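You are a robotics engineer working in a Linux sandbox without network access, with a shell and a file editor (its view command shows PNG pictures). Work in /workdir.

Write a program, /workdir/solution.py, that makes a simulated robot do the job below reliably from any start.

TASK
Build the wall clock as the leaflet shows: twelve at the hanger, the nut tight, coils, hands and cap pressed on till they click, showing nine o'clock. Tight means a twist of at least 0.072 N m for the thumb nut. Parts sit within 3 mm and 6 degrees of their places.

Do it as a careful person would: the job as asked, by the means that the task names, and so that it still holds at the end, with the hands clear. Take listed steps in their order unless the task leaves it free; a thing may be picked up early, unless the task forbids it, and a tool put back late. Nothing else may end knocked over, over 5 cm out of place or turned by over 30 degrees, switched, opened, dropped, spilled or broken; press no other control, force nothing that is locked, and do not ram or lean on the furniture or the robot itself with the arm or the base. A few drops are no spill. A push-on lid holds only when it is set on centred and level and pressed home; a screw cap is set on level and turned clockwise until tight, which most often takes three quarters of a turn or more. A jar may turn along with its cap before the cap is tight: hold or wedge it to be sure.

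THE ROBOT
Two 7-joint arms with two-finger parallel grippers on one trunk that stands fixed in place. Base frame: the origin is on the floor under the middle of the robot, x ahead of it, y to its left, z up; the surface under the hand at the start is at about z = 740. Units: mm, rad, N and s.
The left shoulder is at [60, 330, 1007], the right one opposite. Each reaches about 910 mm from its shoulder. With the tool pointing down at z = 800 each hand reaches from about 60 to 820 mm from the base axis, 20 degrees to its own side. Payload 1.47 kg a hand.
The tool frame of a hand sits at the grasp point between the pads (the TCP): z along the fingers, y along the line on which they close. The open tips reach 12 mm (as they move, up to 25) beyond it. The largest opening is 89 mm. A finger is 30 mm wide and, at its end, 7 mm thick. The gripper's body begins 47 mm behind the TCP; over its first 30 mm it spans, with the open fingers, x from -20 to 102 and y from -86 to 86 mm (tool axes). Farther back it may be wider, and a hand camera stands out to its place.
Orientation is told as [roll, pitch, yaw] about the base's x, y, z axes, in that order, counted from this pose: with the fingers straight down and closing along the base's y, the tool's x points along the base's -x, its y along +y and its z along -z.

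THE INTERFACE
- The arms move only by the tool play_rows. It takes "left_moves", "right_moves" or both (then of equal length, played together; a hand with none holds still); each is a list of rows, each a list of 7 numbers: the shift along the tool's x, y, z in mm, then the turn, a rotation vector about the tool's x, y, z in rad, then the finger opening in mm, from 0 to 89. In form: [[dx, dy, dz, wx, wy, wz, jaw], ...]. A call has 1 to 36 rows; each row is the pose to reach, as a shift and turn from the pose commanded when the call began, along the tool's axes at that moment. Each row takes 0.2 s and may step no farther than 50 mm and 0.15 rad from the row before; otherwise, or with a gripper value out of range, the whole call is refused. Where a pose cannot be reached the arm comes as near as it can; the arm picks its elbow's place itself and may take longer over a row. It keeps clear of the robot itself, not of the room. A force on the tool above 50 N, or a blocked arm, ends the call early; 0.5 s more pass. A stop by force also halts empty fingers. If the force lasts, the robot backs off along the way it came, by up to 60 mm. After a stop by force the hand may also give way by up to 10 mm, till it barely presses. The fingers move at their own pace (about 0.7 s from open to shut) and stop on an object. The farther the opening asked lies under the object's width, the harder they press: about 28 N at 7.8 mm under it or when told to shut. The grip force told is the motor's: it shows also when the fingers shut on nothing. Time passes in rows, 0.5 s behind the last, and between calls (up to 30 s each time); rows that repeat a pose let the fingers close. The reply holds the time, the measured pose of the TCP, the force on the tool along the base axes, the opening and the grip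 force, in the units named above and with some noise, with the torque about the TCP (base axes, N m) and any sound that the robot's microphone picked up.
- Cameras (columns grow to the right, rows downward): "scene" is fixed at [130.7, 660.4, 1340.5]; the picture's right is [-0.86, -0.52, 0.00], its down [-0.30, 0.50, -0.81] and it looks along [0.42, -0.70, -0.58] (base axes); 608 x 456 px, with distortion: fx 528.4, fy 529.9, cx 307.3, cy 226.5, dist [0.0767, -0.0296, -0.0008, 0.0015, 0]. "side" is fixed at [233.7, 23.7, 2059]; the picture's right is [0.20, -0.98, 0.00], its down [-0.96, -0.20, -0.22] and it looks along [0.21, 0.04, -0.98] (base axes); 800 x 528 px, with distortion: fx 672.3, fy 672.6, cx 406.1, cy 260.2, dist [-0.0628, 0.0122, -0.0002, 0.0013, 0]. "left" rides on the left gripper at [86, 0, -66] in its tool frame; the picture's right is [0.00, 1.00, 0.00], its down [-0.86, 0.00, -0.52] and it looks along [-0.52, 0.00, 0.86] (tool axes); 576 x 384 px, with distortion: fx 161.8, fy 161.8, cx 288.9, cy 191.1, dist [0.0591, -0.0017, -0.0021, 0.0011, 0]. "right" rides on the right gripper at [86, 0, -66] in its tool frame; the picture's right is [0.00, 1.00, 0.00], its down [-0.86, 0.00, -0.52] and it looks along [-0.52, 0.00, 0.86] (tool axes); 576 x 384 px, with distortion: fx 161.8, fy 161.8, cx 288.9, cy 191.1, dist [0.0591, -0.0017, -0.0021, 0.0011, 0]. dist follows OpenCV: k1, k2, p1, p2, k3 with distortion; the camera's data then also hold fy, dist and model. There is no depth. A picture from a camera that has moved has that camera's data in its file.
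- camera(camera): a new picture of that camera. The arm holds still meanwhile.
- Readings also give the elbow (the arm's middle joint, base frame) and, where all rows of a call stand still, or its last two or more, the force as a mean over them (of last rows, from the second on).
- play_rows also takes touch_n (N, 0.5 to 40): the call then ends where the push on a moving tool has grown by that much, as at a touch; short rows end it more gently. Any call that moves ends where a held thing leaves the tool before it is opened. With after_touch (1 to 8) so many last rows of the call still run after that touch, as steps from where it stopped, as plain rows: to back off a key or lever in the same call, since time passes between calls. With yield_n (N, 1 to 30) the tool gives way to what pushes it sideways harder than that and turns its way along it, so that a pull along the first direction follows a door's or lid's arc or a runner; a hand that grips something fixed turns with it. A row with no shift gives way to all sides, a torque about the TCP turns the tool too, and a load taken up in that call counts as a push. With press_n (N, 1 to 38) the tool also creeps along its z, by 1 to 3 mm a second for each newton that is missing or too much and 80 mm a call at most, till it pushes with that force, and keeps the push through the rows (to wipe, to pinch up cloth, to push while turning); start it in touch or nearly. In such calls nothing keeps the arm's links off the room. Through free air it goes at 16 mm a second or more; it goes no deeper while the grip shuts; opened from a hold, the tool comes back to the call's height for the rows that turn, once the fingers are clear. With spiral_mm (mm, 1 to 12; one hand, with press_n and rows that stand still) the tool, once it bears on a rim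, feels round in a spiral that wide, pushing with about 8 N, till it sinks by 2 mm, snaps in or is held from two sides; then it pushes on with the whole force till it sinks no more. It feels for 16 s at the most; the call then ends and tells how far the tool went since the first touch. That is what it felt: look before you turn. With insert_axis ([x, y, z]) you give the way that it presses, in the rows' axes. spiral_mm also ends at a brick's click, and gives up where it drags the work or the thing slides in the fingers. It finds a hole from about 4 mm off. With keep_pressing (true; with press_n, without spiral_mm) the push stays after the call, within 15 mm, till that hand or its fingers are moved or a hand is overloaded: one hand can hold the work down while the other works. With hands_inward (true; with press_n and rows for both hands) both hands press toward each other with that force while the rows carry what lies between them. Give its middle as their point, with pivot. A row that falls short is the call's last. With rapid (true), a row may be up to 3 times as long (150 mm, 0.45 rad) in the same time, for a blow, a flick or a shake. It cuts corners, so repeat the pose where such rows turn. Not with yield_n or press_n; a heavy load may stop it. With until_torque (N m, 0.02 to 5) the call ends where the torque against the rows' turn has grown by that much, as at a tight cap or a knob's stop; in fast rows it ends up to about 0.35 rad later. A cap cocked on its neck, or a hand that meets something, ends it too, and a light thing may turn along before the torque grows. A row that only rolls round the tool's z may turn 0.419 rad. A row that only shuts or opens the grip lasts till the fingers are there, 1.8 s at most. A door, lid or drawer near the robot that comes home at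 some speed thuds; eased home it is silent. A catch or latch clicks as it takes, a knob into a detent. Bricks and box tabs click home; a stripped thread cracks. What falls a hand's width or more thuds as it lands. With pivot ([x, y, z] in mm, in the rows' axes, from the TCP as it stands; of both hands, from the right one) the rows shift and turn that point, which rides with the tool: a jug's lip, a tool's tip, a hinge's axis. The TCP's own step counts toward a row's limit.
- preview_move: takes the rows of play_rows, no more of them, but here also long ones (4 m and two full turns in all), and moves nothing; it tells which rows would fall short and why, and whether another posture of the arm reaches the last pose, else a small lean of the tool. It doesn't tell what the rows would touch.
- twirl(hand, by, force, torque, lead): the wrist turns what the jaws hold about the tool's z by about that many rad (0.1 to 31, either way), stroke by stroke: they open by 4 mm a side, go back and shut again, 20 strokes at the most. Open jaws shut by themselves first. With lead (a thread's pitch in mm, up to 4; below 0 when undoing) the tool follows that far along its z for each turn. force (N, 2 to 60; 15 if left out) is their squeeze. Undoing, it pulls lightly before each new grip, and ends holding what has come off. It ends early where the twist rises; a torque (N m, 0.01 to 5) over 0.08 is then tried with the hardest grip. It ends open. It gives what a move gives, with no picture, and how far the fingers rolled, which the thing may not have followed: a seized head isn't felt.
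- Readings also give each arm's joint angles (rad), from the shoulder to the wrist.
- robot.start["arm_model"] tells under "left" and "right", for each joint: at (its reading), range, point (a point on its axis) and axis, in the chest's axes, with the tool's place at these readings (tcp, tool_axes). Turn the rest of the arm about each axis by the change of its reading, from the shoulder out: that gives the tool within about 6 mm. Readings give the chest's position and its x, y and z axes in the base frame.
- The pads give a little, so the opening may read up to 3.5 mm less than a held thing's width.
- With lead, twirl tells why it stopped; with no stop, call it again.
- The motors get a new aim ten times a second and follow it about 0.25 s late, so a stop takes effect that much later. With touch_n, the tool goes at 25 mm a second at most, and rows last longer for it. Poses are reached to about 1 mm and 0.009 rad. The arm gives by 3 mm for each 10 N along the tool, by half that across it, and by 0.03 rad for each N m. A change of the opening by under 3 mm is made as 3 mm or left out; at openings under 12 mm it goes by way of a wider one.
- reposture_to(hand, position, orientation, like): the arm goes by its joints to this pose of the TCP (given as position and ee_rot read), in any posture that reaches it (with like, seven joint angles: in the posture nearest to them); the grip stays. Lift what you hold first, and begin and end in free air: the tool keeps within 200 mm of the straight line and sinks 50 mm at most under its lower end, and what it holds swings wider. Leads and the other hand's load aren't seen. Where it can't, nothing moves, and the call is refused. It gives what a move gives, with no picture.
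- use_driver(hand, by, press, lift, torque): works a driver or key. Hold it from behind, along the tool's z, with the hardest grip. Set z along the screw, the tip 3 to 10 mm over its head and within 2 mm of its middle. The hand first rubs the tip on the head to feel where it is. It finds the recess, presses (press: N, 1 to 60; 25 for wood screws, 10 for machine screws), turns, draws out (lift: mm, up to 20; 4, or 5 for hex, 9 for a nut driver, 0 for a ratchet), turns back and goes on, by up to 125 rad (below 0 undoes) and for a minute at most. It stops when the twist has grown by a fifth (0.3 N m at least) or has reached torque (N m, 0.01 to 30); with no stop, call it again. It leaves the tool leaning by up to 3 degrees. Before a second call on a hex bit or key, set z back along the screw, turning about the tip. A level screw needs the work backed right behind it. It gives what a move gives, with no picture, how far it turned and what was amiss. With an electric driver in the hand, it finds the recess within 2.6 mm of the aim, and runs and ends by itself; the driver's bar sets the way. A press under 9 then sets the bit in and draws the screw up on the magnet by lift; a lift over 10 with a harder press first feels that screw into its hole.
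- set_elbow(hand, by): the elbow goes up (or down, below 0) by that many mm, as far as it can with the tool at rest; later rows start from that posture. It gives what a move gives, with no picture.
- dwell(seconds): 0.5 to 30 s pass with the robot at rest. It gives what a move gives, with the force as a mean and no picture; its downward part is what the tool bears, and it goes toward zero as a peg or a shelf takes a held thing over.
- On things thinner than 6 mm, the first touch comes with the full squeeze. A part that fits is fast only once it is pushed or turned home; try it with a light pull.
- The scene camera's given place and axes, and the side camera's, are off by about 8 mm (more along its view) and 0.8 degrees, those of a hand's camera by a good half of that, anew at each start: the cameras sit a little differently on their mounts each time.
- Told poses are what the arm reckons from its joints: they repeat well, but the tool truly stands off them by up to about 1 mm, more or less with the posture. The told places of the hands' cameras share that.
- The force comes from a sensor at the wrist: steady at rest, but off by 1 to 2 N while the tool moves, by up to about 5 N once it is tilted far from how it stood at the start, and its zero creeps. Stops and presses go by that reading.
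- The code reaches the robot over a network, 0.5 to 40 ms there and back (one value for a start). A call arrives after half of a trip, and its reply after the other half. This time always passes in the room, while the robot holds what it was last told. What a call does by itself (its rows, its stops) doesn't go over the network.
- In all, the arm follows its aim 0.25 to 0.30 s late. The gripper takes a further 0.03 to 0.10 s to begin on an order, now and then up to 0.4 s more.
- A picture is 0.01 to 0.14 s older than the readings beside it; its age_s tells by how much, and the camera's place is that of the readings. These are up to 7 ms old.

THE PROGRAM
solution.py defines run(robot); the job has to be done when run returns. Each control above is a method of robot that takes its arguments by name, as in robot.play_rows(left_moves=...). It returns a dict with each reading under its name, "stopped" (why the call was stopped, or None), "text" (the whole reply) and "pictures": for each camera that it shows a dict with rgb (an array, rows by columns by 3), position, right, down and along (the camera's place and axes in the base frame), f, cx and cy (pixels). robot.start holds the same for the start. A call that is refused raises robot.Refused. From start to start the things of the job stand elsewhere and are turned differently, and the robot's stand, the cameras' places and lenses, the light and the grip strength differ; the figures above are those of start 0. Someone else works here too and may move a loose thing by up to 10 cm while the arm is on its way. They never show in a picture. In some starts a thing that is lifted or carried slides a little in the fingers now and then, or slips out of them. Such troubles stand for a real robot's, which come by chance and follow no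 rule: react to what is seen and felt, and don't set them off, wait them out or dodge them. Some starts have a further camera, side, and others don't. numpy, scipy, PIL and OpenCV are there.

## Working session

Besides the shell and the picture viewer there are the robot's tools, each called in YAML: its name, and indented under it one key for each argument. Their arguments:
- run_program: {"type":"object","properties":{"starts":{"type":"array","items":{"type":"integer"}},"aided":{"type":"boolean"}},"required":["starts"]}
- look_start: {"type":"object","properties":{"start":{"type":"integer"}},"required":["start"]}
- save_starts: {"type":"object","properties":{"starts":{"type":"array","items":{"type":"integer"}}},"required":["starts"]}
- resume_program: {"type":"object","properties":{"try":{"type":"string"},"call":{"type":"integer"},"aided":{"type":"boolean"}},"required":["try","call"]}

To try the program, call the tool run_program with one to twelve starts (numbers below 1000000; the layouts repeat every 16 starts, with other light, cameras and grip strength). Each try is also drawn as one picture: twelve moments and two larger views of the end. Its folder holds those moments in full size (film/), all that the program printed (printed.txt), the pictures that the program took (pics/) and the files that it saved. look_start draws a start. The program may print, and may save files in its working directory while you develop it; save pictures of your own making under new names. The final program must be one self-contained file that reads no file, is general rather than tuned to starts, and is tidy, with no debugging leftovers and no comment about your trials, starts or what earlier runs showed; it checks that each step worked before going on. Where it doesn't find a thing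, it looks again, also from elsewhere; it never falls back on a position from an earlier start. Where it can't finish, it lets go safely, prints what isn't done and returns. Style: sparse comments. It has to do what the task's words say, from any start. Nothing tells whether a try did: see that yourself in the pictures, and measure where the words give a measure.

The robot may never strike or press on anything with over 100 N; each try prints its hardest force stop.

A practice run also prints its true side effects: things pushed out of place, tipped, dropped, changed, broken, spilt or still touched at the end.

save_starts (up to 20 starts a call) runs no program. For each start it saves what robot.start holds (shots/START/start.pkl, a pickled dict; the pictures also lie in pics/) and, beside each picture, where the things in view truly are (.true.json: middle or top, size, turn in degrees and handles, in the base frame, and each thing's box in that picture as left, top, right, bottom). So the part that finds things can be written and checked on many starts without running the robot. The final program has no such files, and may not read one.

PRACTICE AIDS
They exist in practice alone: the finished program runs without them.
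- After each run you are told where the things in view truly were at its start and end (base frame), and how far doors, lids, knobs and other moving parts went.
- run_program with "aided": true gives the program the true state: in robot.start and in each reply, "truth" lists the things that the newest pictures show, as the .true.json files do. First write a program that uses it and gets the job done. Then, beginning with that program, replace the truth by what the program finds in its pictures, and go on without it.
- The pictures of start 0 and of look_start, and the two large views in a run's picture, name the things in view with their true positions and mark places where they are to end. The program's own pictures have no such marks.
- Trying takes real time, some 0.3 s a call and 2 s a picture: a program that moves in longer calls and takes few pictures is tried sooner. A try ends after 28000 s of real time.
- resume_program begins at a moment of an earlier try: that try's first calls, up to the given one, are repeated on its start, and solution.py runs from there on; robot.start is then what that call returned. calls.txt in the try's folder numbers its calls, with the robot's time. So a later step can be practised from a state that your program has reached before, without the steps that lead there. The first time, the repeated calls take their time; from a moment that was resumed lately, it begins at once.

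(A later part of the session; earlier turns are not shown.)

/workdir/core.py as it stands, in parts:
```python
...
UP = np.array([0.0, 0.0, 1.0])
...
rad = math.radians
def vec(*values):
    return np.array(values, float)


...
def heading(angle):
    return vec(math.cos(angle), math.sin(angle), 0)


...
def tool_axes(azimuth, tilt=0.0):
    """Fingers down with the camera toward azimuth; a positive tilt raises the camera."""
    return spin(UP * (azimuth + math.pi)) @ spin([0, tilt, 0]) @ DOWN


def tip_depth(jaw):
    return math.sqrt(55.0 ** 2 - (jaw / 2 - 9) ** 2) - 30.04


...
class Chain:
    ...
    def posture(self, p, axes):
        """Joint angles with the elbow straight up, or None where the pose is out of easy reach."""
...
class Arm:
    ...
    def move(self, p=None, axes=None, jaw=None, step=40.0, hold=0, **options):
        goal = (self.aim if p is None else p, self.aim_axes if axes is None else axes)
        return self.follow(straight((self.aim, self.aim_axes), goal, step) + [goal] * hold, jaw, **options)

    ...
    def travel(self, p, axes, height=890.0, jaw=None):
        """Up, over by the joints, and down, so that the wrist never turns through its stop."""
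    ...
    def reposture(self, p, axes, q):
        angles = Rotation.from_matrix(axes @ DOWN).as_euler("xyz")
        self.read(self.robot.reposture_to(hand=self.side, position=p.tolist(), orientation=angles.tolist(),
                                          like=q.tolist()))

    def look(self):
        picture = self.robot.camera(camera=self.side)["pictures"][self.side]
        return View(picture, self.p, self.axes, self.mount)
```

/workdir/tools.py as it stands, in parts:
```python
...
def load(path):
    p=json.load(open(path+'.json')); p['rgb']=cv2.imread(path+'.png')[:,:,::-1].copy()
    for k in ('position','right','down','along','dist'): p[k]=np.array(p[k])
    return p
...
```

View /workdir/v/a.png

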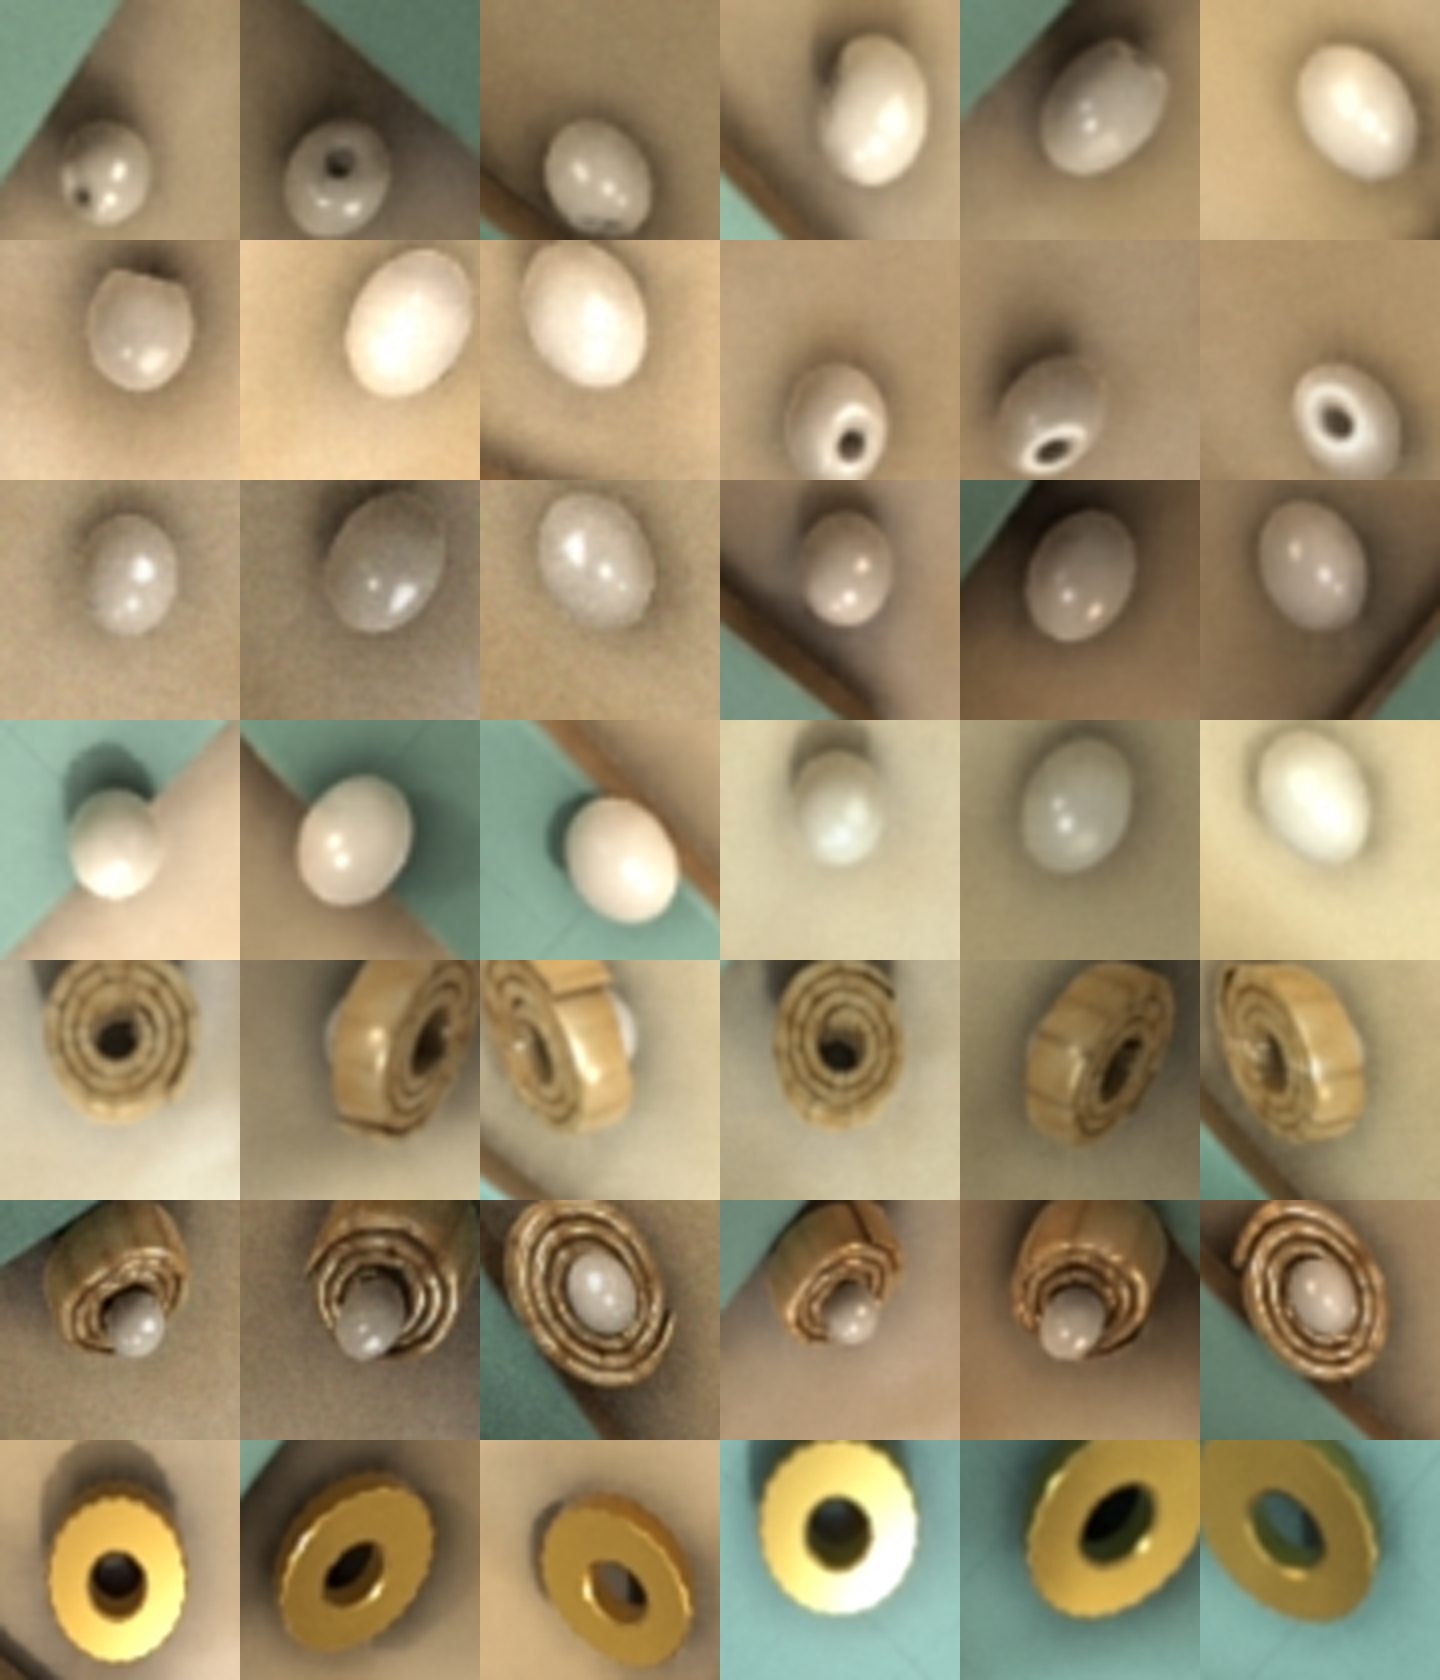

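```bash
cd /workdir && ls && cat core.py
```

```text
ba.py
core.py
devlog.py
e.py
e1.py
f1.py
kin.py
lib0.py
pics
runs
shots
solution.py
start0
t2.py
tools.py
v
import math

import cv2
import numpy as np
from scipy.optimize import least_squares
from scipy.spatial.transform import Rotation

DOWN = np.diag([-1.0, 1.0, -1.0])
UP = np.array([0.0, 0.0, 1.0])
LENS_PLACE = np.array([86.3, 0.0, -66.5])
LENS_AXES = np.array([[0, -0.856, -0.517], [1, 0, 0], [0, -0.517, 0.856]])
rad = math.radians


def vec(*values):
    return np.array(values, float)


def unit(v):
    return v / np.linalg.norm(v, axis=-1, keepdims=True)


def wrap(angle, period=2 * math.pi):
    return (angle + period / 2) % period - period / 2


def heading(angle):
    return vec(math.cos(angle), math.sin(angle), 0)


def bearing(v):
    return math.atan2(v[1], v[0])


def spin(rotvec):
    return cv2.Rodrigues(np.asarray(rotvec, float))[0]


def spin_of(matrix):
    return Rotation.from_matrix(matrix).as_rotvec()


def tool_axes(azimuth, tilt=0.0):
    """Fingers down with the camera toward azimuth; a positive tilt raises the camera."""
    return spin(UP * (azimuth + math.pi)) @ spin([0, tilt, 0]) @ DOWN


def tip_depth(jaw):
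    return math.sqrt(55.0 ** 2 - (jaw / 2 - 9) ** 2) - 30.04


def straight(start, goal, step=40.0):
    shift, turn = goal[0] - start[0], spin_of(goal[1] @ start[1].T)
    count = max(1, math.ceil(np.linalg.norm(shift) / step), math.ceil(np.linalg.norm(turn) / 0.14))
    return [(start[0] + shift * k / count, spin(turn * k / count) @ start[1]) for k in range(1, count + 1)]


class Chain:
    def __init__(self, start, side):
        model = start["arm_model"][side]
        chest, origin = np.array(start["chest axes"]).T, np.array(start["chest position"])
        self.at, self.range = np.array(model["at"]), np.array(model["range"])
        self.points = np.array(model["point"] + [model["tcp"]]) @ chest.T + origin
        self.axes = unit(np.array(model["axis"]) @ chest.T)
        self.tool = Rotation.from_matrix(chest @ np.array(model["tool_axes"]).T).as_matrix()

    def forward(self, q):
        turned, points, axes = np.eye(3), [self.points[0]], []
        for i in range(7):
            axes.append(turned @ self.axes[i])
            turned = turned @ spin(self.axes[i] * (q[i] - self.at[i]))
            points.append(points[-1] + turned @ (self.points[i + 1] - self.points[i]))
        return np.array(points), np.array(axes), turned @ self.tool

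    def solve(self, p, axes, q):
        q = np.array(q, float)
        for _ in range(40):
            points, joint_axes, tool = self.forward(q)
            error = np.r_[(p - points[7]) / 300, spin_of(axes @ tool.T), -q[2]]
            if np.abs(error).max() < 5e-4:
                return q
            jac = np.vstack([np.cross(joint_axes, points[7] - points[:7]).T / 300, joint_axes.T, np.eye(7)[2]])
            step = np.linalg.solve(jac.T @ jac + 1e-4 * np.eye(7), jac.T @ error)
            q += step * min(1, 0.4 / np.abs(step).max())
        return None

    def posture(self, p, axes):
        """Joint angles with the elbow straight up, or None where the pose is out of easy reach."""
        azimuth = bearing(p - 247 * axes[:, 2] - self.points[0])
        q = vec(azimuth * self.axes[0][2], 0.4, 0, 1.7, 0, 1.0, 0)
        _, joint_axes, tool = self.forward(q)
        q[6] = spin_of(axes @ tool.T) @ joint_axes[6]
        q = self.solve(p, axes, q)
        if q is None:
            return None
        q = wrap(q)
        inside = (q > self.range[:, 0] + 0.1) & (q < self.range[:, 1] - 0.1)
        return q if inside.all() and q[3] > 0.62 else None


class View:
    def __init__(self, picture, tcp, tool, mount):
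        self.rgb = np.asarray(picture["rgb"])
        self.told_focal = vec(picture["f"], picture.get("fy", picture["f"]))
        self.centre = vec(picture["cx"], picture["cy"])
        self.dist = np.asarray(picture.get("dist", np.zeros(5)), float)
        self.tcp, self.tool = tcp, tool
        self.set_mount(mount)

    def set_mount(self, mount):
        self.place = self.tcp + self.tool @ (LENS_PLACE + mount[:3])
        self.axes = self.tool @ LENS_AXES @ spin(mount[3:6] / 100)
        self.focal = self.told_focal * (1 + mount[6] / 100)

    def project(self, points):
        local = (points - self.place) @ self.axes
        depth = np.maximum(local[..., 2], 1.0)
        x, y = local[..., 0] / depth, local[..., 1] / depth
        k1, k2, p1, p2, k3 = self.dist
        r2 = np.minimum(x * x + y * y, 9.0)
        gain = 1 + r2 * (k1 + r2 * (k2 + r2 * k3))
        u = x * gain + 2 * p1 * x * y + p2 * (r2 + 2 * x * x)
        v = y * gain + p1 * (r2 + 2 * y * y) + 2 * p2 * x * y
        return np.stack([u, v], -1) * self.focal + self.centre

    def rays(self, pixels):
        flat = (np.asarray(pixels, float).reshape(-1, 1, 2) - self.centre) / self.focal
        flat = cv2.undistortPointsIter(flat, np.eye(3), self.dist, None, None, (3, 30, 1e-7)).reshape(-1, 2)
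        return unit(np.c_[flat, np.ones(len(flat))] @ self.axes.T).reshape(*np.shape(pixels)[:-1], 3)


class Arm:
    def __init__(self, robot, side):
        self.robot, self.side = robot, side
        self.chain = Chain(robot.start, side)
        self.shoulder = self.chain.points[0]
        self.mount = np.zeros(7)
        self.jaw = 89.0
        self.read(robot.start)

    def read(self, reply, aim=None):
        """Takes in a reply; the commanded pose is tracked beside the noisier reached one."""
        self.reply = reply
        self.p = np.array(reply[self.side + "_position"], float)
        self.axes = Rotation.from_euler("xyz", reply[self.side + "_ee_rot"]).as_matrix() @ DOWN
        self.width = reply[self.side + "_gripper_width"]
        self.force = np.array(reply[self.side + "_force"], float)
        self.q = np.array(reply[self.side + "_joint angles"], float)
        self.aim, self.aim_axes = self.p, self.axes
        if aim is not None and not reply["stopped"] and np.linalg.norm(aim[0] - self.p) < 2.5:
            self.aim = aim[0] + 0.35 * (self.p - aim[0])
            self.aim_axes = spin(0.35 * spin_of(self.axes @ aim[1].T)) @ aim[1]
        return reply

    def play(self, poses, jaw=None, **options):
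        self.jaw = self.jaw if jaw is None else float(np.clip(jaw, 0, 89))
        rows = [[*map(float, self.aim_axes.T @ (p - self.aim)), *map(float, spin_of(self.aim_axes.T @ axes)), self.jaw]
                for p, axes in poses]
        return self.read(self.robot.play_rows(**{self.side + "_moves": rows}, **options), poses[-1])

    def follow(self, poses, jaw=None, **options):
        while poses:
            count = min(36, len(poses))
            for k, (_, axes) in enumerate(poses[:count]):
                if np.linalg.norm(spin_of(self.aim_axes.T @ axes)) > 2.8:
                    count = k
                    break
            reply = self.play(poses[:count], jaw, **options)
            poses = poses[count:]
            if reply["stopped"]:
                break
        return reply

    def move(self, p=None, axes=None, jaw=None, step=40.0, hold=0, **options):
        goal = (self.aim if p is None else p, self.aim_axes if axes is None else axes)
        return self.follow(straight((self.aim, self.aim_axes), goal, step) + [goal] * hold, jaw, **options)

    def perch(self, p, axes, height):
        """A reachable pose above the given one, drawn toward the shoulder where need be."""
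        inward = unit((self.shoulder - p) * vec(1, 1, 0))
        for back in (0, 20, 40, 70, 110, -30, -60):
            high = vec(p[0], p[1], max(p[2], height)) + back * inward
            q = self.chain.posture(high, axes)
            if q is not None:
                return high, q
        return vec(p[0], p[1], max(p[2], height)), self.q

    def travel(self, p, axes, height=890.0, jaw=None):
        """Up, over by the joints, and down, so that the wrist never turns through its stop."""
        first, q0 = self.perch(self.aim, self.aim_axes, height)
        last, q1 = self.perch(p, axes, height)
        if abs(self.q[2]) > 0.45 or np.abs(self.q - q0)[[0, 4, 6]].max() > 0.9:
            self.move(first)
            self.reposture(first, self.aim_axes, q0)
        poses = straight((self.aim, self.aim_axes), (first, self.aim_axes))
        for share in np.linspace(0, 1, 2 + int(np.abs(q1 - q0).max() / 0.4))[1:-1]:
            points, _, tool = self.chain.forward(q0 + share * (q1 - q0))
            poses += straight(poses[-1], (vec(*points[7, :2], max(points[7, 2], min(first[2], last[2]))), tool))
        poses += straight(poses[-1], (last, axes))
        self.follow(poses + straight(poses[-1], (p, axes)), jaw)

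    def reposture(self, p, axes, q):
        angles = Rotation.from_matrix(axes @ DOWN).as_euler("xyz")
        self.read(self.robot.reposture_to(hand=self.side, position=p.tolist(), orientation=angles.tolist(),
                                          like=q.tolist()))

    def look(self):
        picture = self.robot.camera(camera=self.side)["pictures"][self.side]
        return View(picture, self.p, self.axes, self.mount)
```

```bash
cd /workdir && cat devlog.py && cat t2.py && cat e1.py && ls runs
```

```text
import pickle as _pickle
class _Log:
    def __init__(s, robot):
        s._r = robot; s.start = robot.start; s.Refused = robot.Refused; s.n = 0; s.tag = None; s.last = robot.start; s.k = 0; s.log = open('log.txt', 'w')
    def __getattr__(s, name):
        f = getattr(s._r, name)
        def call(**kw):
            r = f(**kw); s.n += 1
            if name == 'camera':
                s.k += 1
                _pickle.dump(dict(s.last, pictures=r['pictures'], truth=r.get('truth'), tag=s.tag), open('c%03d.pkl' % s.n, 'wb'))
                print(s.n, 'camera', kw['camera'], s.tag, file=s.log); return r
            if 'left_position' in r: s.last = r
            short = ' '.join('%s=%s' % (k.replace('_moves', ''), np.round(v, 2).tolist() if isinstance(v, (list, float)) and 'moves' not in k else v if 'moves' not in k else (len(v), [round(x, 2) for x in v[-1]])) for k, v in kw.items() if k != 'like')
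            std = ('t:', 'left_', 'right_', 'chest', 'left joints', 'right joints')
            extra = [l for l in r['text'].split('\n') if not l.split(':')[0].endswith(('position', 'rot', 'force', 'torque', 'width', 'angles', 'elbow', 'axes', 'z of')) and not l.startswith('t:')]
            side = 'right' if ('right_moves' in kw or 'right' in (kw.get('hand'), kw.get('camera'))) else 'left'
            print(s.n, name, short, '->', r.get('t'), *[r.get(side + k) for k in ('_position', '_ee_rot', '_force', '_ft_torque', '_gripper_width', '_gripper_force')], extra, file=s.log, flush=True)
            return r
        return call
_run = run
def run(robot):
    _run(_Log(robot))
from core import *
import pickle, glob, re
np.set_printoptions(precision=2,suppress=True,linewidth=170)
def lv(run,n,mount=np.zeros(7),told=False):
    r=pickle.load(open(f'runs/{run}/c{n:03d}.pkl','rb'))
    side=list(r['pictures'])[0]; p=r['pictures'][side]
    R=Rotation.from_euler('xyz',r[side+'_ee_rot']).as_matrix()@DOWN; t=np.array(r[side+'_position'])
    if told:
        A=np.stack([p['right'],p['down'],p['along']],1)
        R=Rotation.from_matrix(A@LENS_AXES.T).as_matrix(); t=p['position']-R@LENS_PLACE
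    v=View(p,t,R,mount); v.reply=r; v.truth=r.get('truth'); v.tag=r.get('tag'); v.side=side
    return v
def dark(p,h,r=7):
    h=np.array(h,float)
    g=p.rgb.astype(np.float32).mean(2)
    for it in range(5):
        t=np.arange(-r,r+0.01,0.25); xx,yy=np.meshgrid(t,t)
        uv=p.project(h+np.stack([xx,yy,0*xx],-1)).astype(np.float32)
        w=cv2.remap(g,uv[...,0],uv[...,1],cv2.INTER_LINEAR)
        m=np.clip(np.percentile(w,75)*0.75-w,0,np.percentile(w,75)*0.3)*(xx**2+yy**2<r*r)
        h[:2]+=[(m*xx).sum()/m.sum(),(m*yy).sum()/m.sum()]
    return p.project(h)
def montage(ims, cols, path='v/a.png'):
    h=max(i.shape[0] for i in ims); w=max(i.shape[1] for i in ims)
    rows=(len(ims)+cols-1)//cols
    o=np.zeros((rows*h,cols*w,3),np.uint8)
    for k,i in enumerate(ims):
        o[(k//cols)*h:(k//cols)*h+i.shape[0],(k%cols)*w:(k%cols)*w+i.shape[1]]=i
    cv2.imwrite(path,o[:,:,::-1])
M0=vec(-5.03,-0.13,6.5,0.26,0.2,0.8,0)
def ring(c,r,z=None,axis=UP,n=60):
    c=np.array(c,float)
    if z is not None: c=vec(c[0],c[1],z)
    a=unit(np.cross(axis,[0.3,0.9,0.1])); b=np.cross(axis,a); t=np.linspace(0,2*np.pi,n,endpoint=False)
    return c+r*(np.cos(t)[:,None]*a+np.sin(t)[:,None]*b)
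def zoom(v,c,half,S,pts=(),gamma=1.0):
    u0,v0=np.round(v.project(np.array(c,float))).astype(int)-half
    pad=cv2.copyMakeBorder(v.rgb,200,200,200,200,0)
    im=cv2.resize(pad[v0+200:v0+200+2*half,u0+200:u0+200+2*half],None,fx=S,fy=S,interpolation=cv2.INTER_CUBIC)
    im=(255*(im/255.)**gamma).astype(np.uint8)
    cols=[(255,0,0),(0,0,255),(255,0,255),(0,200,255),(255,255,0),(0,255,0)]
    for k,P in enumerate(pts):
        for uv in (v.project(np.array(P,float).reshape(-1,3))-[u0,v0]+0.5)*S-0.5:
            cv2.circle(im,tuple(np.round(uv).astype(int)),1,cols[k%6],-1)
    return im
def elev(v,c,z0,z1,half,S):
    """picture on the vertical plane through c that faces the camera, 1 mm ticks"""
    d=v.place-np.array([c[0],c[1],0]); d[2]=0; d=unit(d); e=np.cross(UP,d)
    a,b=np.meshgrid(np.arange(-half,half,1/S),np.arange(z1,z0,-1/S))
    uv=v.project(vec(c[0],c[1],0)+a[...,None]*e+b[...,None]*UP).astype(np.float32)
    im=cv2.remap(v.rgb,uv[...,0],uv[...,1],cv2.INTER_CUBIC)
    for z in range(z0,z1):
        if z%2==0:
            for y in range(-half+half%2,half,2): cv2.circle(im,(int((y+half)*S),int((z1-z)*S)),2 if (z%10==0 or y==0) else 1,(255,0,0) if z%10==0 else (0,0,255),-1)
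    return im
def sample(im,uv):
    uv=np.asarray(uv,np.float32); s=uv.shape[:-1]; u=uv.reshape(-1,2); n=len(u); w=1024
    u=np.vstack([u,np.zeros((-n%w,2),np.float32)]).reshape(-1,w,2)
    o=cv2.remap(im,u,None,cv2.INTER_LINEAR,borderMode=cv2.BORDER_REPLICATE)
    return o.reshape(-1,*im.shape[2:])[:n].reshape(*s,*im.shape[2:])
def edgefit(v,a,b,n=12,reach=4):
    """subpixel dark->bright edge points along segment a-b (world), outside on the left normal"""
    g=cv2.GaussianBlur(v.rgb.astype(np.float32).mean(2),(0,0),0.6)
    uv=v.project(np.linspace(a,b,n)); t=unit(uv[-1]-uv[0]); nn=vec(t[1],-t[0])
    s=np.arange(-reach,reach+.01,.1); pr=sample(g,uv[:,None]+s[:,None]*nn)
    d=np.abs(np.gradient(pr,axis=1)); d=np.clip(d-0.5*d.max(1,keepdims=True),0,None)
    off=(d*s).sum(1)/d.sum(1)
    return uv+off[:,None]*nn,off
DATA={2:'007_start2',**{s:f'008_start{s}' for s in (0,1,3,4,6,7,11,13,14,15)}}
def views(run,mounts=None):
    out=[]
    for f in sorted(glob.glob(f'runs/{run}/c[0-9]*.pkl')):
        v=lv(run,int(re.search(r'c(\d+)\.pkl',f)[1])); v.n=int(re.search(r'c(\d+)\.pkl',f)[1])
        if mounts: v.set_mount(mounts[v.side])
        out.append(v)
    return out
def group(vs,name):
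    g={}
    for v in vs:
        if isinstance(v.tag,tuple) and v.tag[0]==name: g.setdefault(tuple(v.tag[1]),[]).append(v)
    return g

def cam_pose(cam, az, tilt):
    R = tool_axes(az, rad(tilt)); return cam - R @ LENS_PLACE, R
def run(robot):
    L, Rr = Arm(robot, 'left'), Arm(robot, 'right')
    T = robot.start['truth']; print(type(T), str(T)[:300])
    things = T['things'] if isinstance(T, dict) and 'things' in T else T
    get = lambda n: [np.array(t['centre'], float) for t in things if t['name'] == n]
    case = get('clock case')[0] - vec(13, 0, 0); face = get('pink clock face')[0]
    home = {'left': vec(330, 360, 950), 'right': vec(330, -330, 950)}
    for A in (Rr, L):
        A.reposture(home[A.side] + vec(100,0,0), tool_axes(0), A.chain.posture(home[A.side] + vec(100,0,0), tool_axes(0)))
    def shot(A, p, R, tag, direct=False):
        if A.chain.posture(p, R) is None: print('skip', tag); return
        if direct: A.move(p, R)
        else: A.travel(p, R)
        robot.tag = tag; A.look()
    for A, y in ((Rr, case[1] - 440), (L, case[1] + 380)):
        shot(A, vec(500, y, 800), tool_axes(0), 'fingers')
        A.move(jaw=30, hold=4); A.look(); A.move(jaw=89, hold=4)
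    Rr.travel(home['right'], tool_axes(0))
    for az, tilt, dx, dy, h in ((0,0,60,0,135),(0,0,10,-50,135),(0,0,40,50,150),(-90,0,0,-60,135),(-130,0,-50,-50,135),(90,0,0,60,135),(100,-25,0,0,110),(0,-25,0,0,110),(-80,20,0,-120,150)):
        shot(L, *cam_pose(vec(face[0]+dx, face[1]+dy, 766+h), rad(az), tilt), 'face')
    for az, tilt, dx, dy, h in ((-20,0,60,-20,135),(-110,0,-20,-60,135),(70,0,20,60,135)):
        shot(L, *cam_pose(vec(case[0]+dx, case[1]+dy, 776+h), rad(az), tilt), 'case')
    parts = [(t['name'], np.array(t['centre'], float)) for t in things if t['name'] in ('hour coil','thumb nut','hour hand','minute hand','pearl cap','clock movement')]
    mine = lambda A, c: (np.linalg.norm((c - L.shoulder)[:2]) < max(680, np.linalg.norm((c - Rr.shoulder)[:2]))) == (A is L)
    for A in (L, Rr):
        for dx, dy in (((40, 90), (-170, -20), (-170, -220)) if A is L else ((-110, -330), (30, -200), (70, -330))):
            az = rad(70) if A is L else rad(-80)
            shot(A, *cam_pose(vec(case[0]+dx, case[1]+dy, 950), az, 0), 'survey')
        for name, c in parts:
            if not mine(A, c): continue
            out = bearing(c - A.shoulder); far = np.linalg.norm((c - A.shoulder)[:2])
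            base = c - heading(out) * max(0, far - 650)
            for k, (da, a, r) in enumerate(((0, 0, 55), (0, 120, 55), (0, -120, 55))):
                cam = base + r * heading(out + rad(a)); cam[2] = 862 if name != 'clock movement' else 880
                shot(A, *cam_pose(cam, out + rad(a * 0.7), -22), (name, c.tolist()))
        A.travel(home[A.side], tool_axes(0))
002_start0
003_start0
004_start0
005_start0
006_start0
007_start2
008_start0
008_start1
008_start11
008_start13
008_start14
008_start15
008_start3
008_start4
008_start6
008_start7
```

View /workdir/start0/pics/000_scene.png

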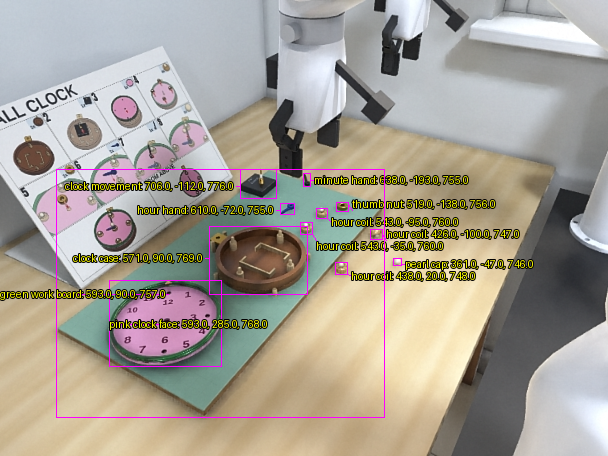

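```bash
cd /workdir && ls shots/0 shots/0/pics; python3 -c "
import json
d=json.load(open('shots/0/pics/000_scene.true.json'))
for t in (d['things'] if isinstance(d,dict) else d): print(t)
"; nproc; free -g
```

```text
shots/0:
pics
start.pkl

shots/0/pics:
000_left.json
000_left.png
000_left.true.json
000_right.json
000_right.png
000_right.true.json
000_scene.json
000_scene.png
000_scene.true.json
000_side.json
000_side.png
000_side.true.json
{'name': 'clock movement', 'centre': [706.0, -112.0, 776.0], 'size': [56.0, 56.0, 49.0], 'yaw': 91.0, 'tilt': 0, 'foot_top_z': [752.0, 801.0], 'box': [240, 169, 276, 198]}
{'name': 'pink clock face', 'centre': [593.0, 285.0, 768.0], 'size': [160.0, 160.0, 13.0], 'yaw': -140.0, 'tilt': 0, 'foot_top_z': [762.0, 775.0], 'box': [109, 280, 221, 366]}
{'name': 'hour coil', 'centre': [438.0, 20.0, 748.0], 'size': [22.0, 22.0, 16.0], 'yaw': -64.0, 'tilt': 0, 'foot_top_z': [740.0, 756.0], 'box': [335, 262, 347, 274]}
{'name': 'hour coil', 'centre': [426.0, -100.0, 747.0], 'size': [22.0, 22.0, 16.0], 'yaw': -155.0, 'tilt': 139, 'foot_top_z': [732.0, 763.0], 'box': [370, 229, 382, 239]}
{'name': 'hour coil', 'centre': [543.0, -35.0, 760.0], 'size': [22.0, 22.0, 16.0], 'yaw': -90.0, 'tilt': 0, 'foot_top_z': [752.0, 768.0], 'box': [300, 222, 312, 234]}
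{'name': 'hour coil', 'centre': [543.0, -95.0, 760.0], 'size': [22.0, 22.0, 16.0], 'yaw': -90.0, 'tilt': 0, 'foot_top_z': [752.0, 768.0], 'box': [316, 208, 327, 218]}
{'name': 'thumb nut', 'centre': [519.0, -138.0, 756.0], 'size': [22.0, 21.0, 8.0], 'yaw': 101.0, 'tilt': 0, 'foot_top_z': [752.0, 760.0], 'box': [336, 202, 348, 211]}
{'name': 'hour hand', 'centre': [610.0, -72.0, 755.0], 'size': [39.0, 14.0, 7.0], 'yaw': -98.0, 'tilt': 0, 'foot_top_z': [752.0, 759.0], 'box': [280, 203, 294, 214]}
{'name': 'minute hand', 'centre': [638.0, -193.0, 755.0], 'size': [12.0, 52.0, 7.0], 'yaw': -141.0, 'tilt': 0, 'foot_top_z': [752.0, 759.0], 'box': [303, 173, 310, 186]}
{'name': 'pearl cap', 'centre': [361.0, -47.0, 746.0], 'size': [13.0, 13.0, 11.0], 'yaw': -148.0, 'tilt': 0, 'foot_top_z': [740.0, 751.0], 'box': [393, 258, 401, 265]}
{'name': 'clock case', 'centre': [571.0, 90.0, 769.0], 'size': [156.0, 182.0, 34.0], 'yaw': -90.0, 'tilt': 0, 'foot_top_z': [752.0, 786.0], 'box': [209, 226, 307, 294]}
{'name': 'green work board', 'centre': [593.0, 90.0, 757.0], 'size': [560.0, 280.0, 35.0], 'yaw': -90.0, 'tilt': 0, 'foot_top_z': [740.0, 775.0], 'box': [56, 169, 384, 417]}
2
               total        used        free      shared  buff/cache   available
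Mem:               3           0           2           0           0           3
Swap:              0           0           0
```

```bash
cd /workdir && python3 -c "
import json,pickle,glob,numpy as np
for s in (5,8,9,10,12):
    seen={}
    for f in glob.glob(f'shots/{s}/pics/*.true.json'):
        d=json.load(open(f))
        for t in (d['things'] if isinstance(d,dict) else d): seen[(t['name'],tuple(t['centre']))]=t
    print(s,'; '.join('%s %d,%d,%d y%d d%d'%(t['name'].split()[-2][:4]+t['name'].split()[-1][:4],*t['centre'],t['yaw'],np.hypot(t['centre'][0]-60,t['centre'][1]-330)) for k,t in sorted(seen.items())))
"; sed -n 1,12p runs/008_start0/log.txt | cut -c1-330
```

```text
5 cloccase 621,140,769 y-90 d592; clocmove 760,-33,776 y41 d788; workboar 643,140,757 y-90 d613; hourcoil 470,106,748 y8 d467; hourcoil 473,-34,748 y92 d550; hourcoil 561,-37,760 y-33 d621; hourcoil 593,15,760 y-90 d619; hourhand 660,-22,755 y-98 d695; minuhand 660,-93,755 y50 d734; pearcap 507,-99,758 y28 d619; clocface 643,335,768 y-140 d583; thumnut 593,-105,756 y-90 d687
8 cloccase 621,140,769 y-90 d592; clocmove 733,7,776 y12 d746; workboar 643,140,757 y-90 d613; hourcoil 514,9,760 y-94 d556; hourcoil 548,-71,760 y31 d631; hourcoil 593,-45,760 y-90 d651; hourcoil 593,15,760 y-90 d619; hourhand 631,-29,755 y94 d674; minuhand 738,-104,755 y-60 d805; pearcap 599,-179,746 y-72 d741; clocface 643,335,768 y-140 d583; thumnut 593,-105,756 y-90 d687
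9 cloccase 571,90,769 y-90 d564; clocmove 680,-79,776 y113 d742; workboar 593,90,757 y-90 d584; hourcoil 390,-83,748 y-65 d528; hourcoil 436,-15,748 y-81 d510; hourcoil 506,-17,760 y-4 d565; hourcoil 543,-95,760 y-90 d643; hourhand 610,-72,755 y-98 d681; minuhand 633,-153,755 y-84 d749; pearcap 331,-87,746 y-83 d497; clocface 593,285,768 y-140 d534; thumnut 523,-160,756 y123 d674
10 cloccase 621,140,769 y-90 d592; clocmove 763,160,776 y24 d723; workboar 643,140,757 y-90 d613; hourcoil 483,-9,748 y17 d542; hourcoil 520,-52,760 y154 d597; hourcoil 564,-40,760 y110 d625; hourcoil 593,15,760 y-90 d619; hourhand 656,-41,755 y-41 d702; minuhand 686,-126,755 y-96 d774; pearcap 356,-45,746 y-52 d477; clocface 643,335,768 y-140 d583; thumnut 548,-137,756 y-118 d675
12 cloccase 621,90,769 y-90 d610; clocmove 775,119,776 y-2 d745; workboar 643,90,757 y-90 d630; hourcoil 504,-93,760 y-172 d613; hourcoil 509,-17,760 y-67 d567; hourcoil 574,-15,760 y-100 d619; hourcoil 593,-95,760 y-90 d681; hourhand 638,-103,755 y77 d722; minuhand 752,-169,755 y-6 d853; pearcap 554,-148,758 y115 d687; clocface 643,285,768 y-140 d584; thumnut 576,-183,756 y-27 d727
1 reposture_to hand=right position=[430.0, -330.0, 950.0] orientation=[0.0, 0.0, 3.14] -> 3.5 [429.5, -329.7, 949.9] [0.004, -0.004, 3.137] [0.1, 0.0, 0.1] [0.01, 0.01, -0.01] 88.9 0.1 []
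2 reposture_to hand=left position=[430.0, 360.0, 950.0] orientation=[0.0, 0.0, 3.14] -> 7.1 [430.1, 359.8, 949.7] [0.002, -0.002, 3.14] [0.0, -0.1, 0.3] [0.02, 0.0, -0.01] 88.9 0.1 []
3 play_rows right=(7, [71.19, 19.38, 149.7, 0.0, 0.0, -0.0, 89.0]) -> 9.1 [501.8, -349.4, 800.0] [-0.002, 0.003, 3.14] [-0.1, 0.1, 0.2] [-0.01, -0.04, -0.01] 88.9 0.1 []
4 camera right fingers
5 play_rows right=(5, [0.0, 0.0, 0.0, 0.0, 0.0, 0.0, 30.0]) -> 11.1 [501.1, -349.6, 800.3] [-0.002, 0.004, -3.136] [-0.1, 0.4, 0.1] [-0.06, -0.02, -0.01] 29.6 0.1 []
6 camera right fingers
7 play_rows right=(5, [0.0, 0.0, 0.0, 0.0, 0.0, 0.0, 89.0]) -> 13.3 [501.1, -349.6, 800.3] [-0.002, 0.004, -3.136] [-0.2, 0.4, 0.1] [-0.05, -0.03, 0.0] 88.9 0.1 []
8 play_rows left=(8, [70.02, -110.61, 149.34, 0.0, 0.0, -0.0, 89.0]) -> 15.7 [499.7, 470.9, 800.7] [0.0, 0.0, -3.14] [-0.4, 0.1, -0.3] [0.0, -0.05, 0.0] 88.9 0.1 []
9 camera left fingers
10 play_rows left=(5, [0.0, 0.0, 0.0, 0.0, 0.0, 0.0, 30.0]) -> 17.9 [499.9, 470.9, 801.1] [0.0, 0.002, -3.14] [-0.4, 0.1, -0.2] [-0.02, -0.07, 0.0] 29.6 0.0 []
11 camera left fingers
12 play_rows left=(5, [0.0, 0.0, 0.0, 0.0, 0.0, 0.0, 89.0]) -> 20.1 [499.9, 470.9, 801.1] [0.0, 0.002, -3.14] [-0.4, 0.1, -0.1] [-0.01, -0.06, 0.0] 88.9 0.0 []
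```

```bash
cd /workdir && cat > e2.py <<'EOF'

def run(robot):
    L, Rr = Arm(robot, 'left'), Arm(robot, 'right')
    T = robot.start['truth']
    get = lambda n: [t for t in T if t['name'] == n]
    C = lambda t: np.array(t['centre'], float)
    case = C(get('clock case')[0]) - vec(13, 0, 0); face = C(get('pink clock face')[0])
    print(case, face)
    home = {'left': vec(430, 360, 950), 'right': vec(330, -330, 950)}
    for A in (Rr, L):
        A.reposture(home[A.side], tool_axes(0), A.chain.posture(home[A.side], tool_axes(0)))
    def shot(tag):
        robot.tag = tag; L.look()
    def truth(name):
        r = robot.camera(camera='scene')
        print(name, [(t['centre'], t['yaw'], t['tilt'], t['foot_top_z']) for t in r['truth'] if t['name'] == name])
    m = get('clock movement')[0]; c = C(m)
    az = rad(m['yaw']); R = tool_axes(az)
    p = vec(c[0], c[1], 752 + 11 + tip_depth(56))
    L.travel(p + 50 * UP, R, jaw=80); shot('above movement')
    L.move(p, step=15); shot('at movement')
    L.move(jaw=0, hold=2); shot('gripped')
    print('width', L.width)
    L.move(p + 60 * UP); truth('clock movement')
    R = tool_axes(rad(-90)); q = vec(case[0] - 8, case[1], p[2] + 5)
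    L.travel(q + 20 * UP, R, height=870); shot('over bay')
    L.move(q - 3 * UP, step=2, touch_n=4); shot('in bay'); print('bay z', L.p - q, L.force); truth('clock movement')
    L.move(jaw=66, hold=2); L.move(q + 70 * UP); shot('left'); truth('clock movement')
    # face
    g = rad(-50 + 90)
    R = tool_axes(g - rad(90)); p = face + 76.5 * heading(g); p[2] = 767.5 + tip_depth(10)
    L.travel(p + 30 * UP, R, jaw=26); shot('above face')
    L.move(p, step=10); L.move(jaw=0, hold=2); shot('gripped'); print('width', L.width)
    L.move(p + 60 * UP, step=10, hold=3); shot('lifted'); truth('pink clock face'); print(L.force, L.reply['left_ft_torque'])
    R = tool_axes(0); q = vec(case[0], case[1] + 76.5, p[2] + 14)
    L.travel(q + 40 * UP, R, height=870); shot('over case'); truth('pink clock face')
    L.move(q - 3 * UP, step=2, touch_n=3); shot('on case'); print('face z', L.p - q, L.force); truth('pink clock face')
    L.move(jaw=20, hold=2); L.move(q + 70 * UP); shot('left'); truth('pink clock face'); truth('clock movement')
EOF
cat core.py e2.py devlog.py > solution.py
```

```text
(no output)
```

run_program:
  starts: [10]
  aided: true

```text
start 10: the program ran to its end; ended at 46 s after 38 calls; force stops 0; side effects: none; picture: runs/009_start10/film.png
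truly, at the start (base frame, mm): clock movement middle [763.0, 160.0, 776.0], turned 24.0 degrees; pink clock face middle [643.0, 335.0, 768.0], turned -140.0 degrees; hour coil middle [483.0, -9.0, 748.0], turned 17.0 degrees; hour coil middle [520.0, -52.0, 760.0], turned 154.0 degrees; hour coil middle [593.0, 15.0, 760.0], turned -90.0 degrees; hour coil middle [564.0, -40.0, 760.0], turned 110.0 degrees; thumb nut middle [548.0, -137.0, 756.0], turned -118.0 degrees; hour hand middle [656.0, -41.0, 755.0], turned -41.0 degrees; minute hand middle [686.0, -126.0, 755.0], turned -96.0 degrees; pearl cap middle [356.0, -45.0, 746.0], turned -52.0 degrees; clock case middle [621.0, 140.0, 769.0], turned -90.0 degrees; green work board middle [643.0, 140.0, 757.0], turned -90.0 degrees
truly, at the end (base frame, mm): clock movement middle [601.0, 142.0, 784.0], turned -90.0 degrees; pink clock face middle [610.0, 139.0, 795.0], turned -89.0 degrees; hour coil middle [483.0, -9.0, 748.0], turned 17.0 degrees; hour coil middle [520.0, -52.0, 760.0], turned 154.0 degrees; hour coil middle [593.0, 15.0, 760.0], turned -90.0 degrees; hour coil middle [564.0, -40.0, 760.0], turned 110.0 degrees; thumb nut middle [548.0, -137.0, 756.0], turned -118.0 degrees; hour hand middle [656.0, -41.0, 755.0], turned -41.0 degrees; minute hand middle [686.0, -126.0, 755.0], turned -96.0 degrees; pearl cap middle [356.0, -45.0, 746.0], turned -52.0 degrees; clock case middle [621.0, 141.0, 769.0], turned -90.0 degrees; green work board middle [643.0, 140.0, 757.0], turned -90.0 degrees; clock leaflet middle [924.0, 195.0, 873.0], turned -93.0 degrees
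[608. 140. 769.] [643. 335. 768.]
width 56.0
clock movement [([762.0, 159.0, 817.0], 24.0, 0, [792.0, 841.0])]
bay z [0.9       0.3       3.3260484] [ 0.  -0.4  0.6]
clock movement [([601.0, 142.0, 785.0], -90.0, 0, [760.0, 809.0])]
clock movement [([601.0, 142.0, 784.0], -90.0, 0, [760.0, 809.0])]
width 8.0
pink clock face [([644.0, 335.0, 828.0], -140.0, 0, [821.0, 835.0])]
[ 0.1  0.1 -0.6] [0.01, -0.02, 0.0]
pink clock face [([609.0, 140.0, 822.0], -89.0, 0, [815.0, 829.0])]
face z [ 1.3        -0.3        10.08564739] [ 0.   0.2 -0.6]
pink clock face [([609.0, 140.0, 796.0], -89.0, 3, [785.0, 806.0])]
pink clock face [([610.0, 139.0, 795.0], -89.0, 3, [784.0, 806.0])]
clock movement [([601.0, 142.0, 784.0], -90.0, 0, [760.0, 809.0])]
```

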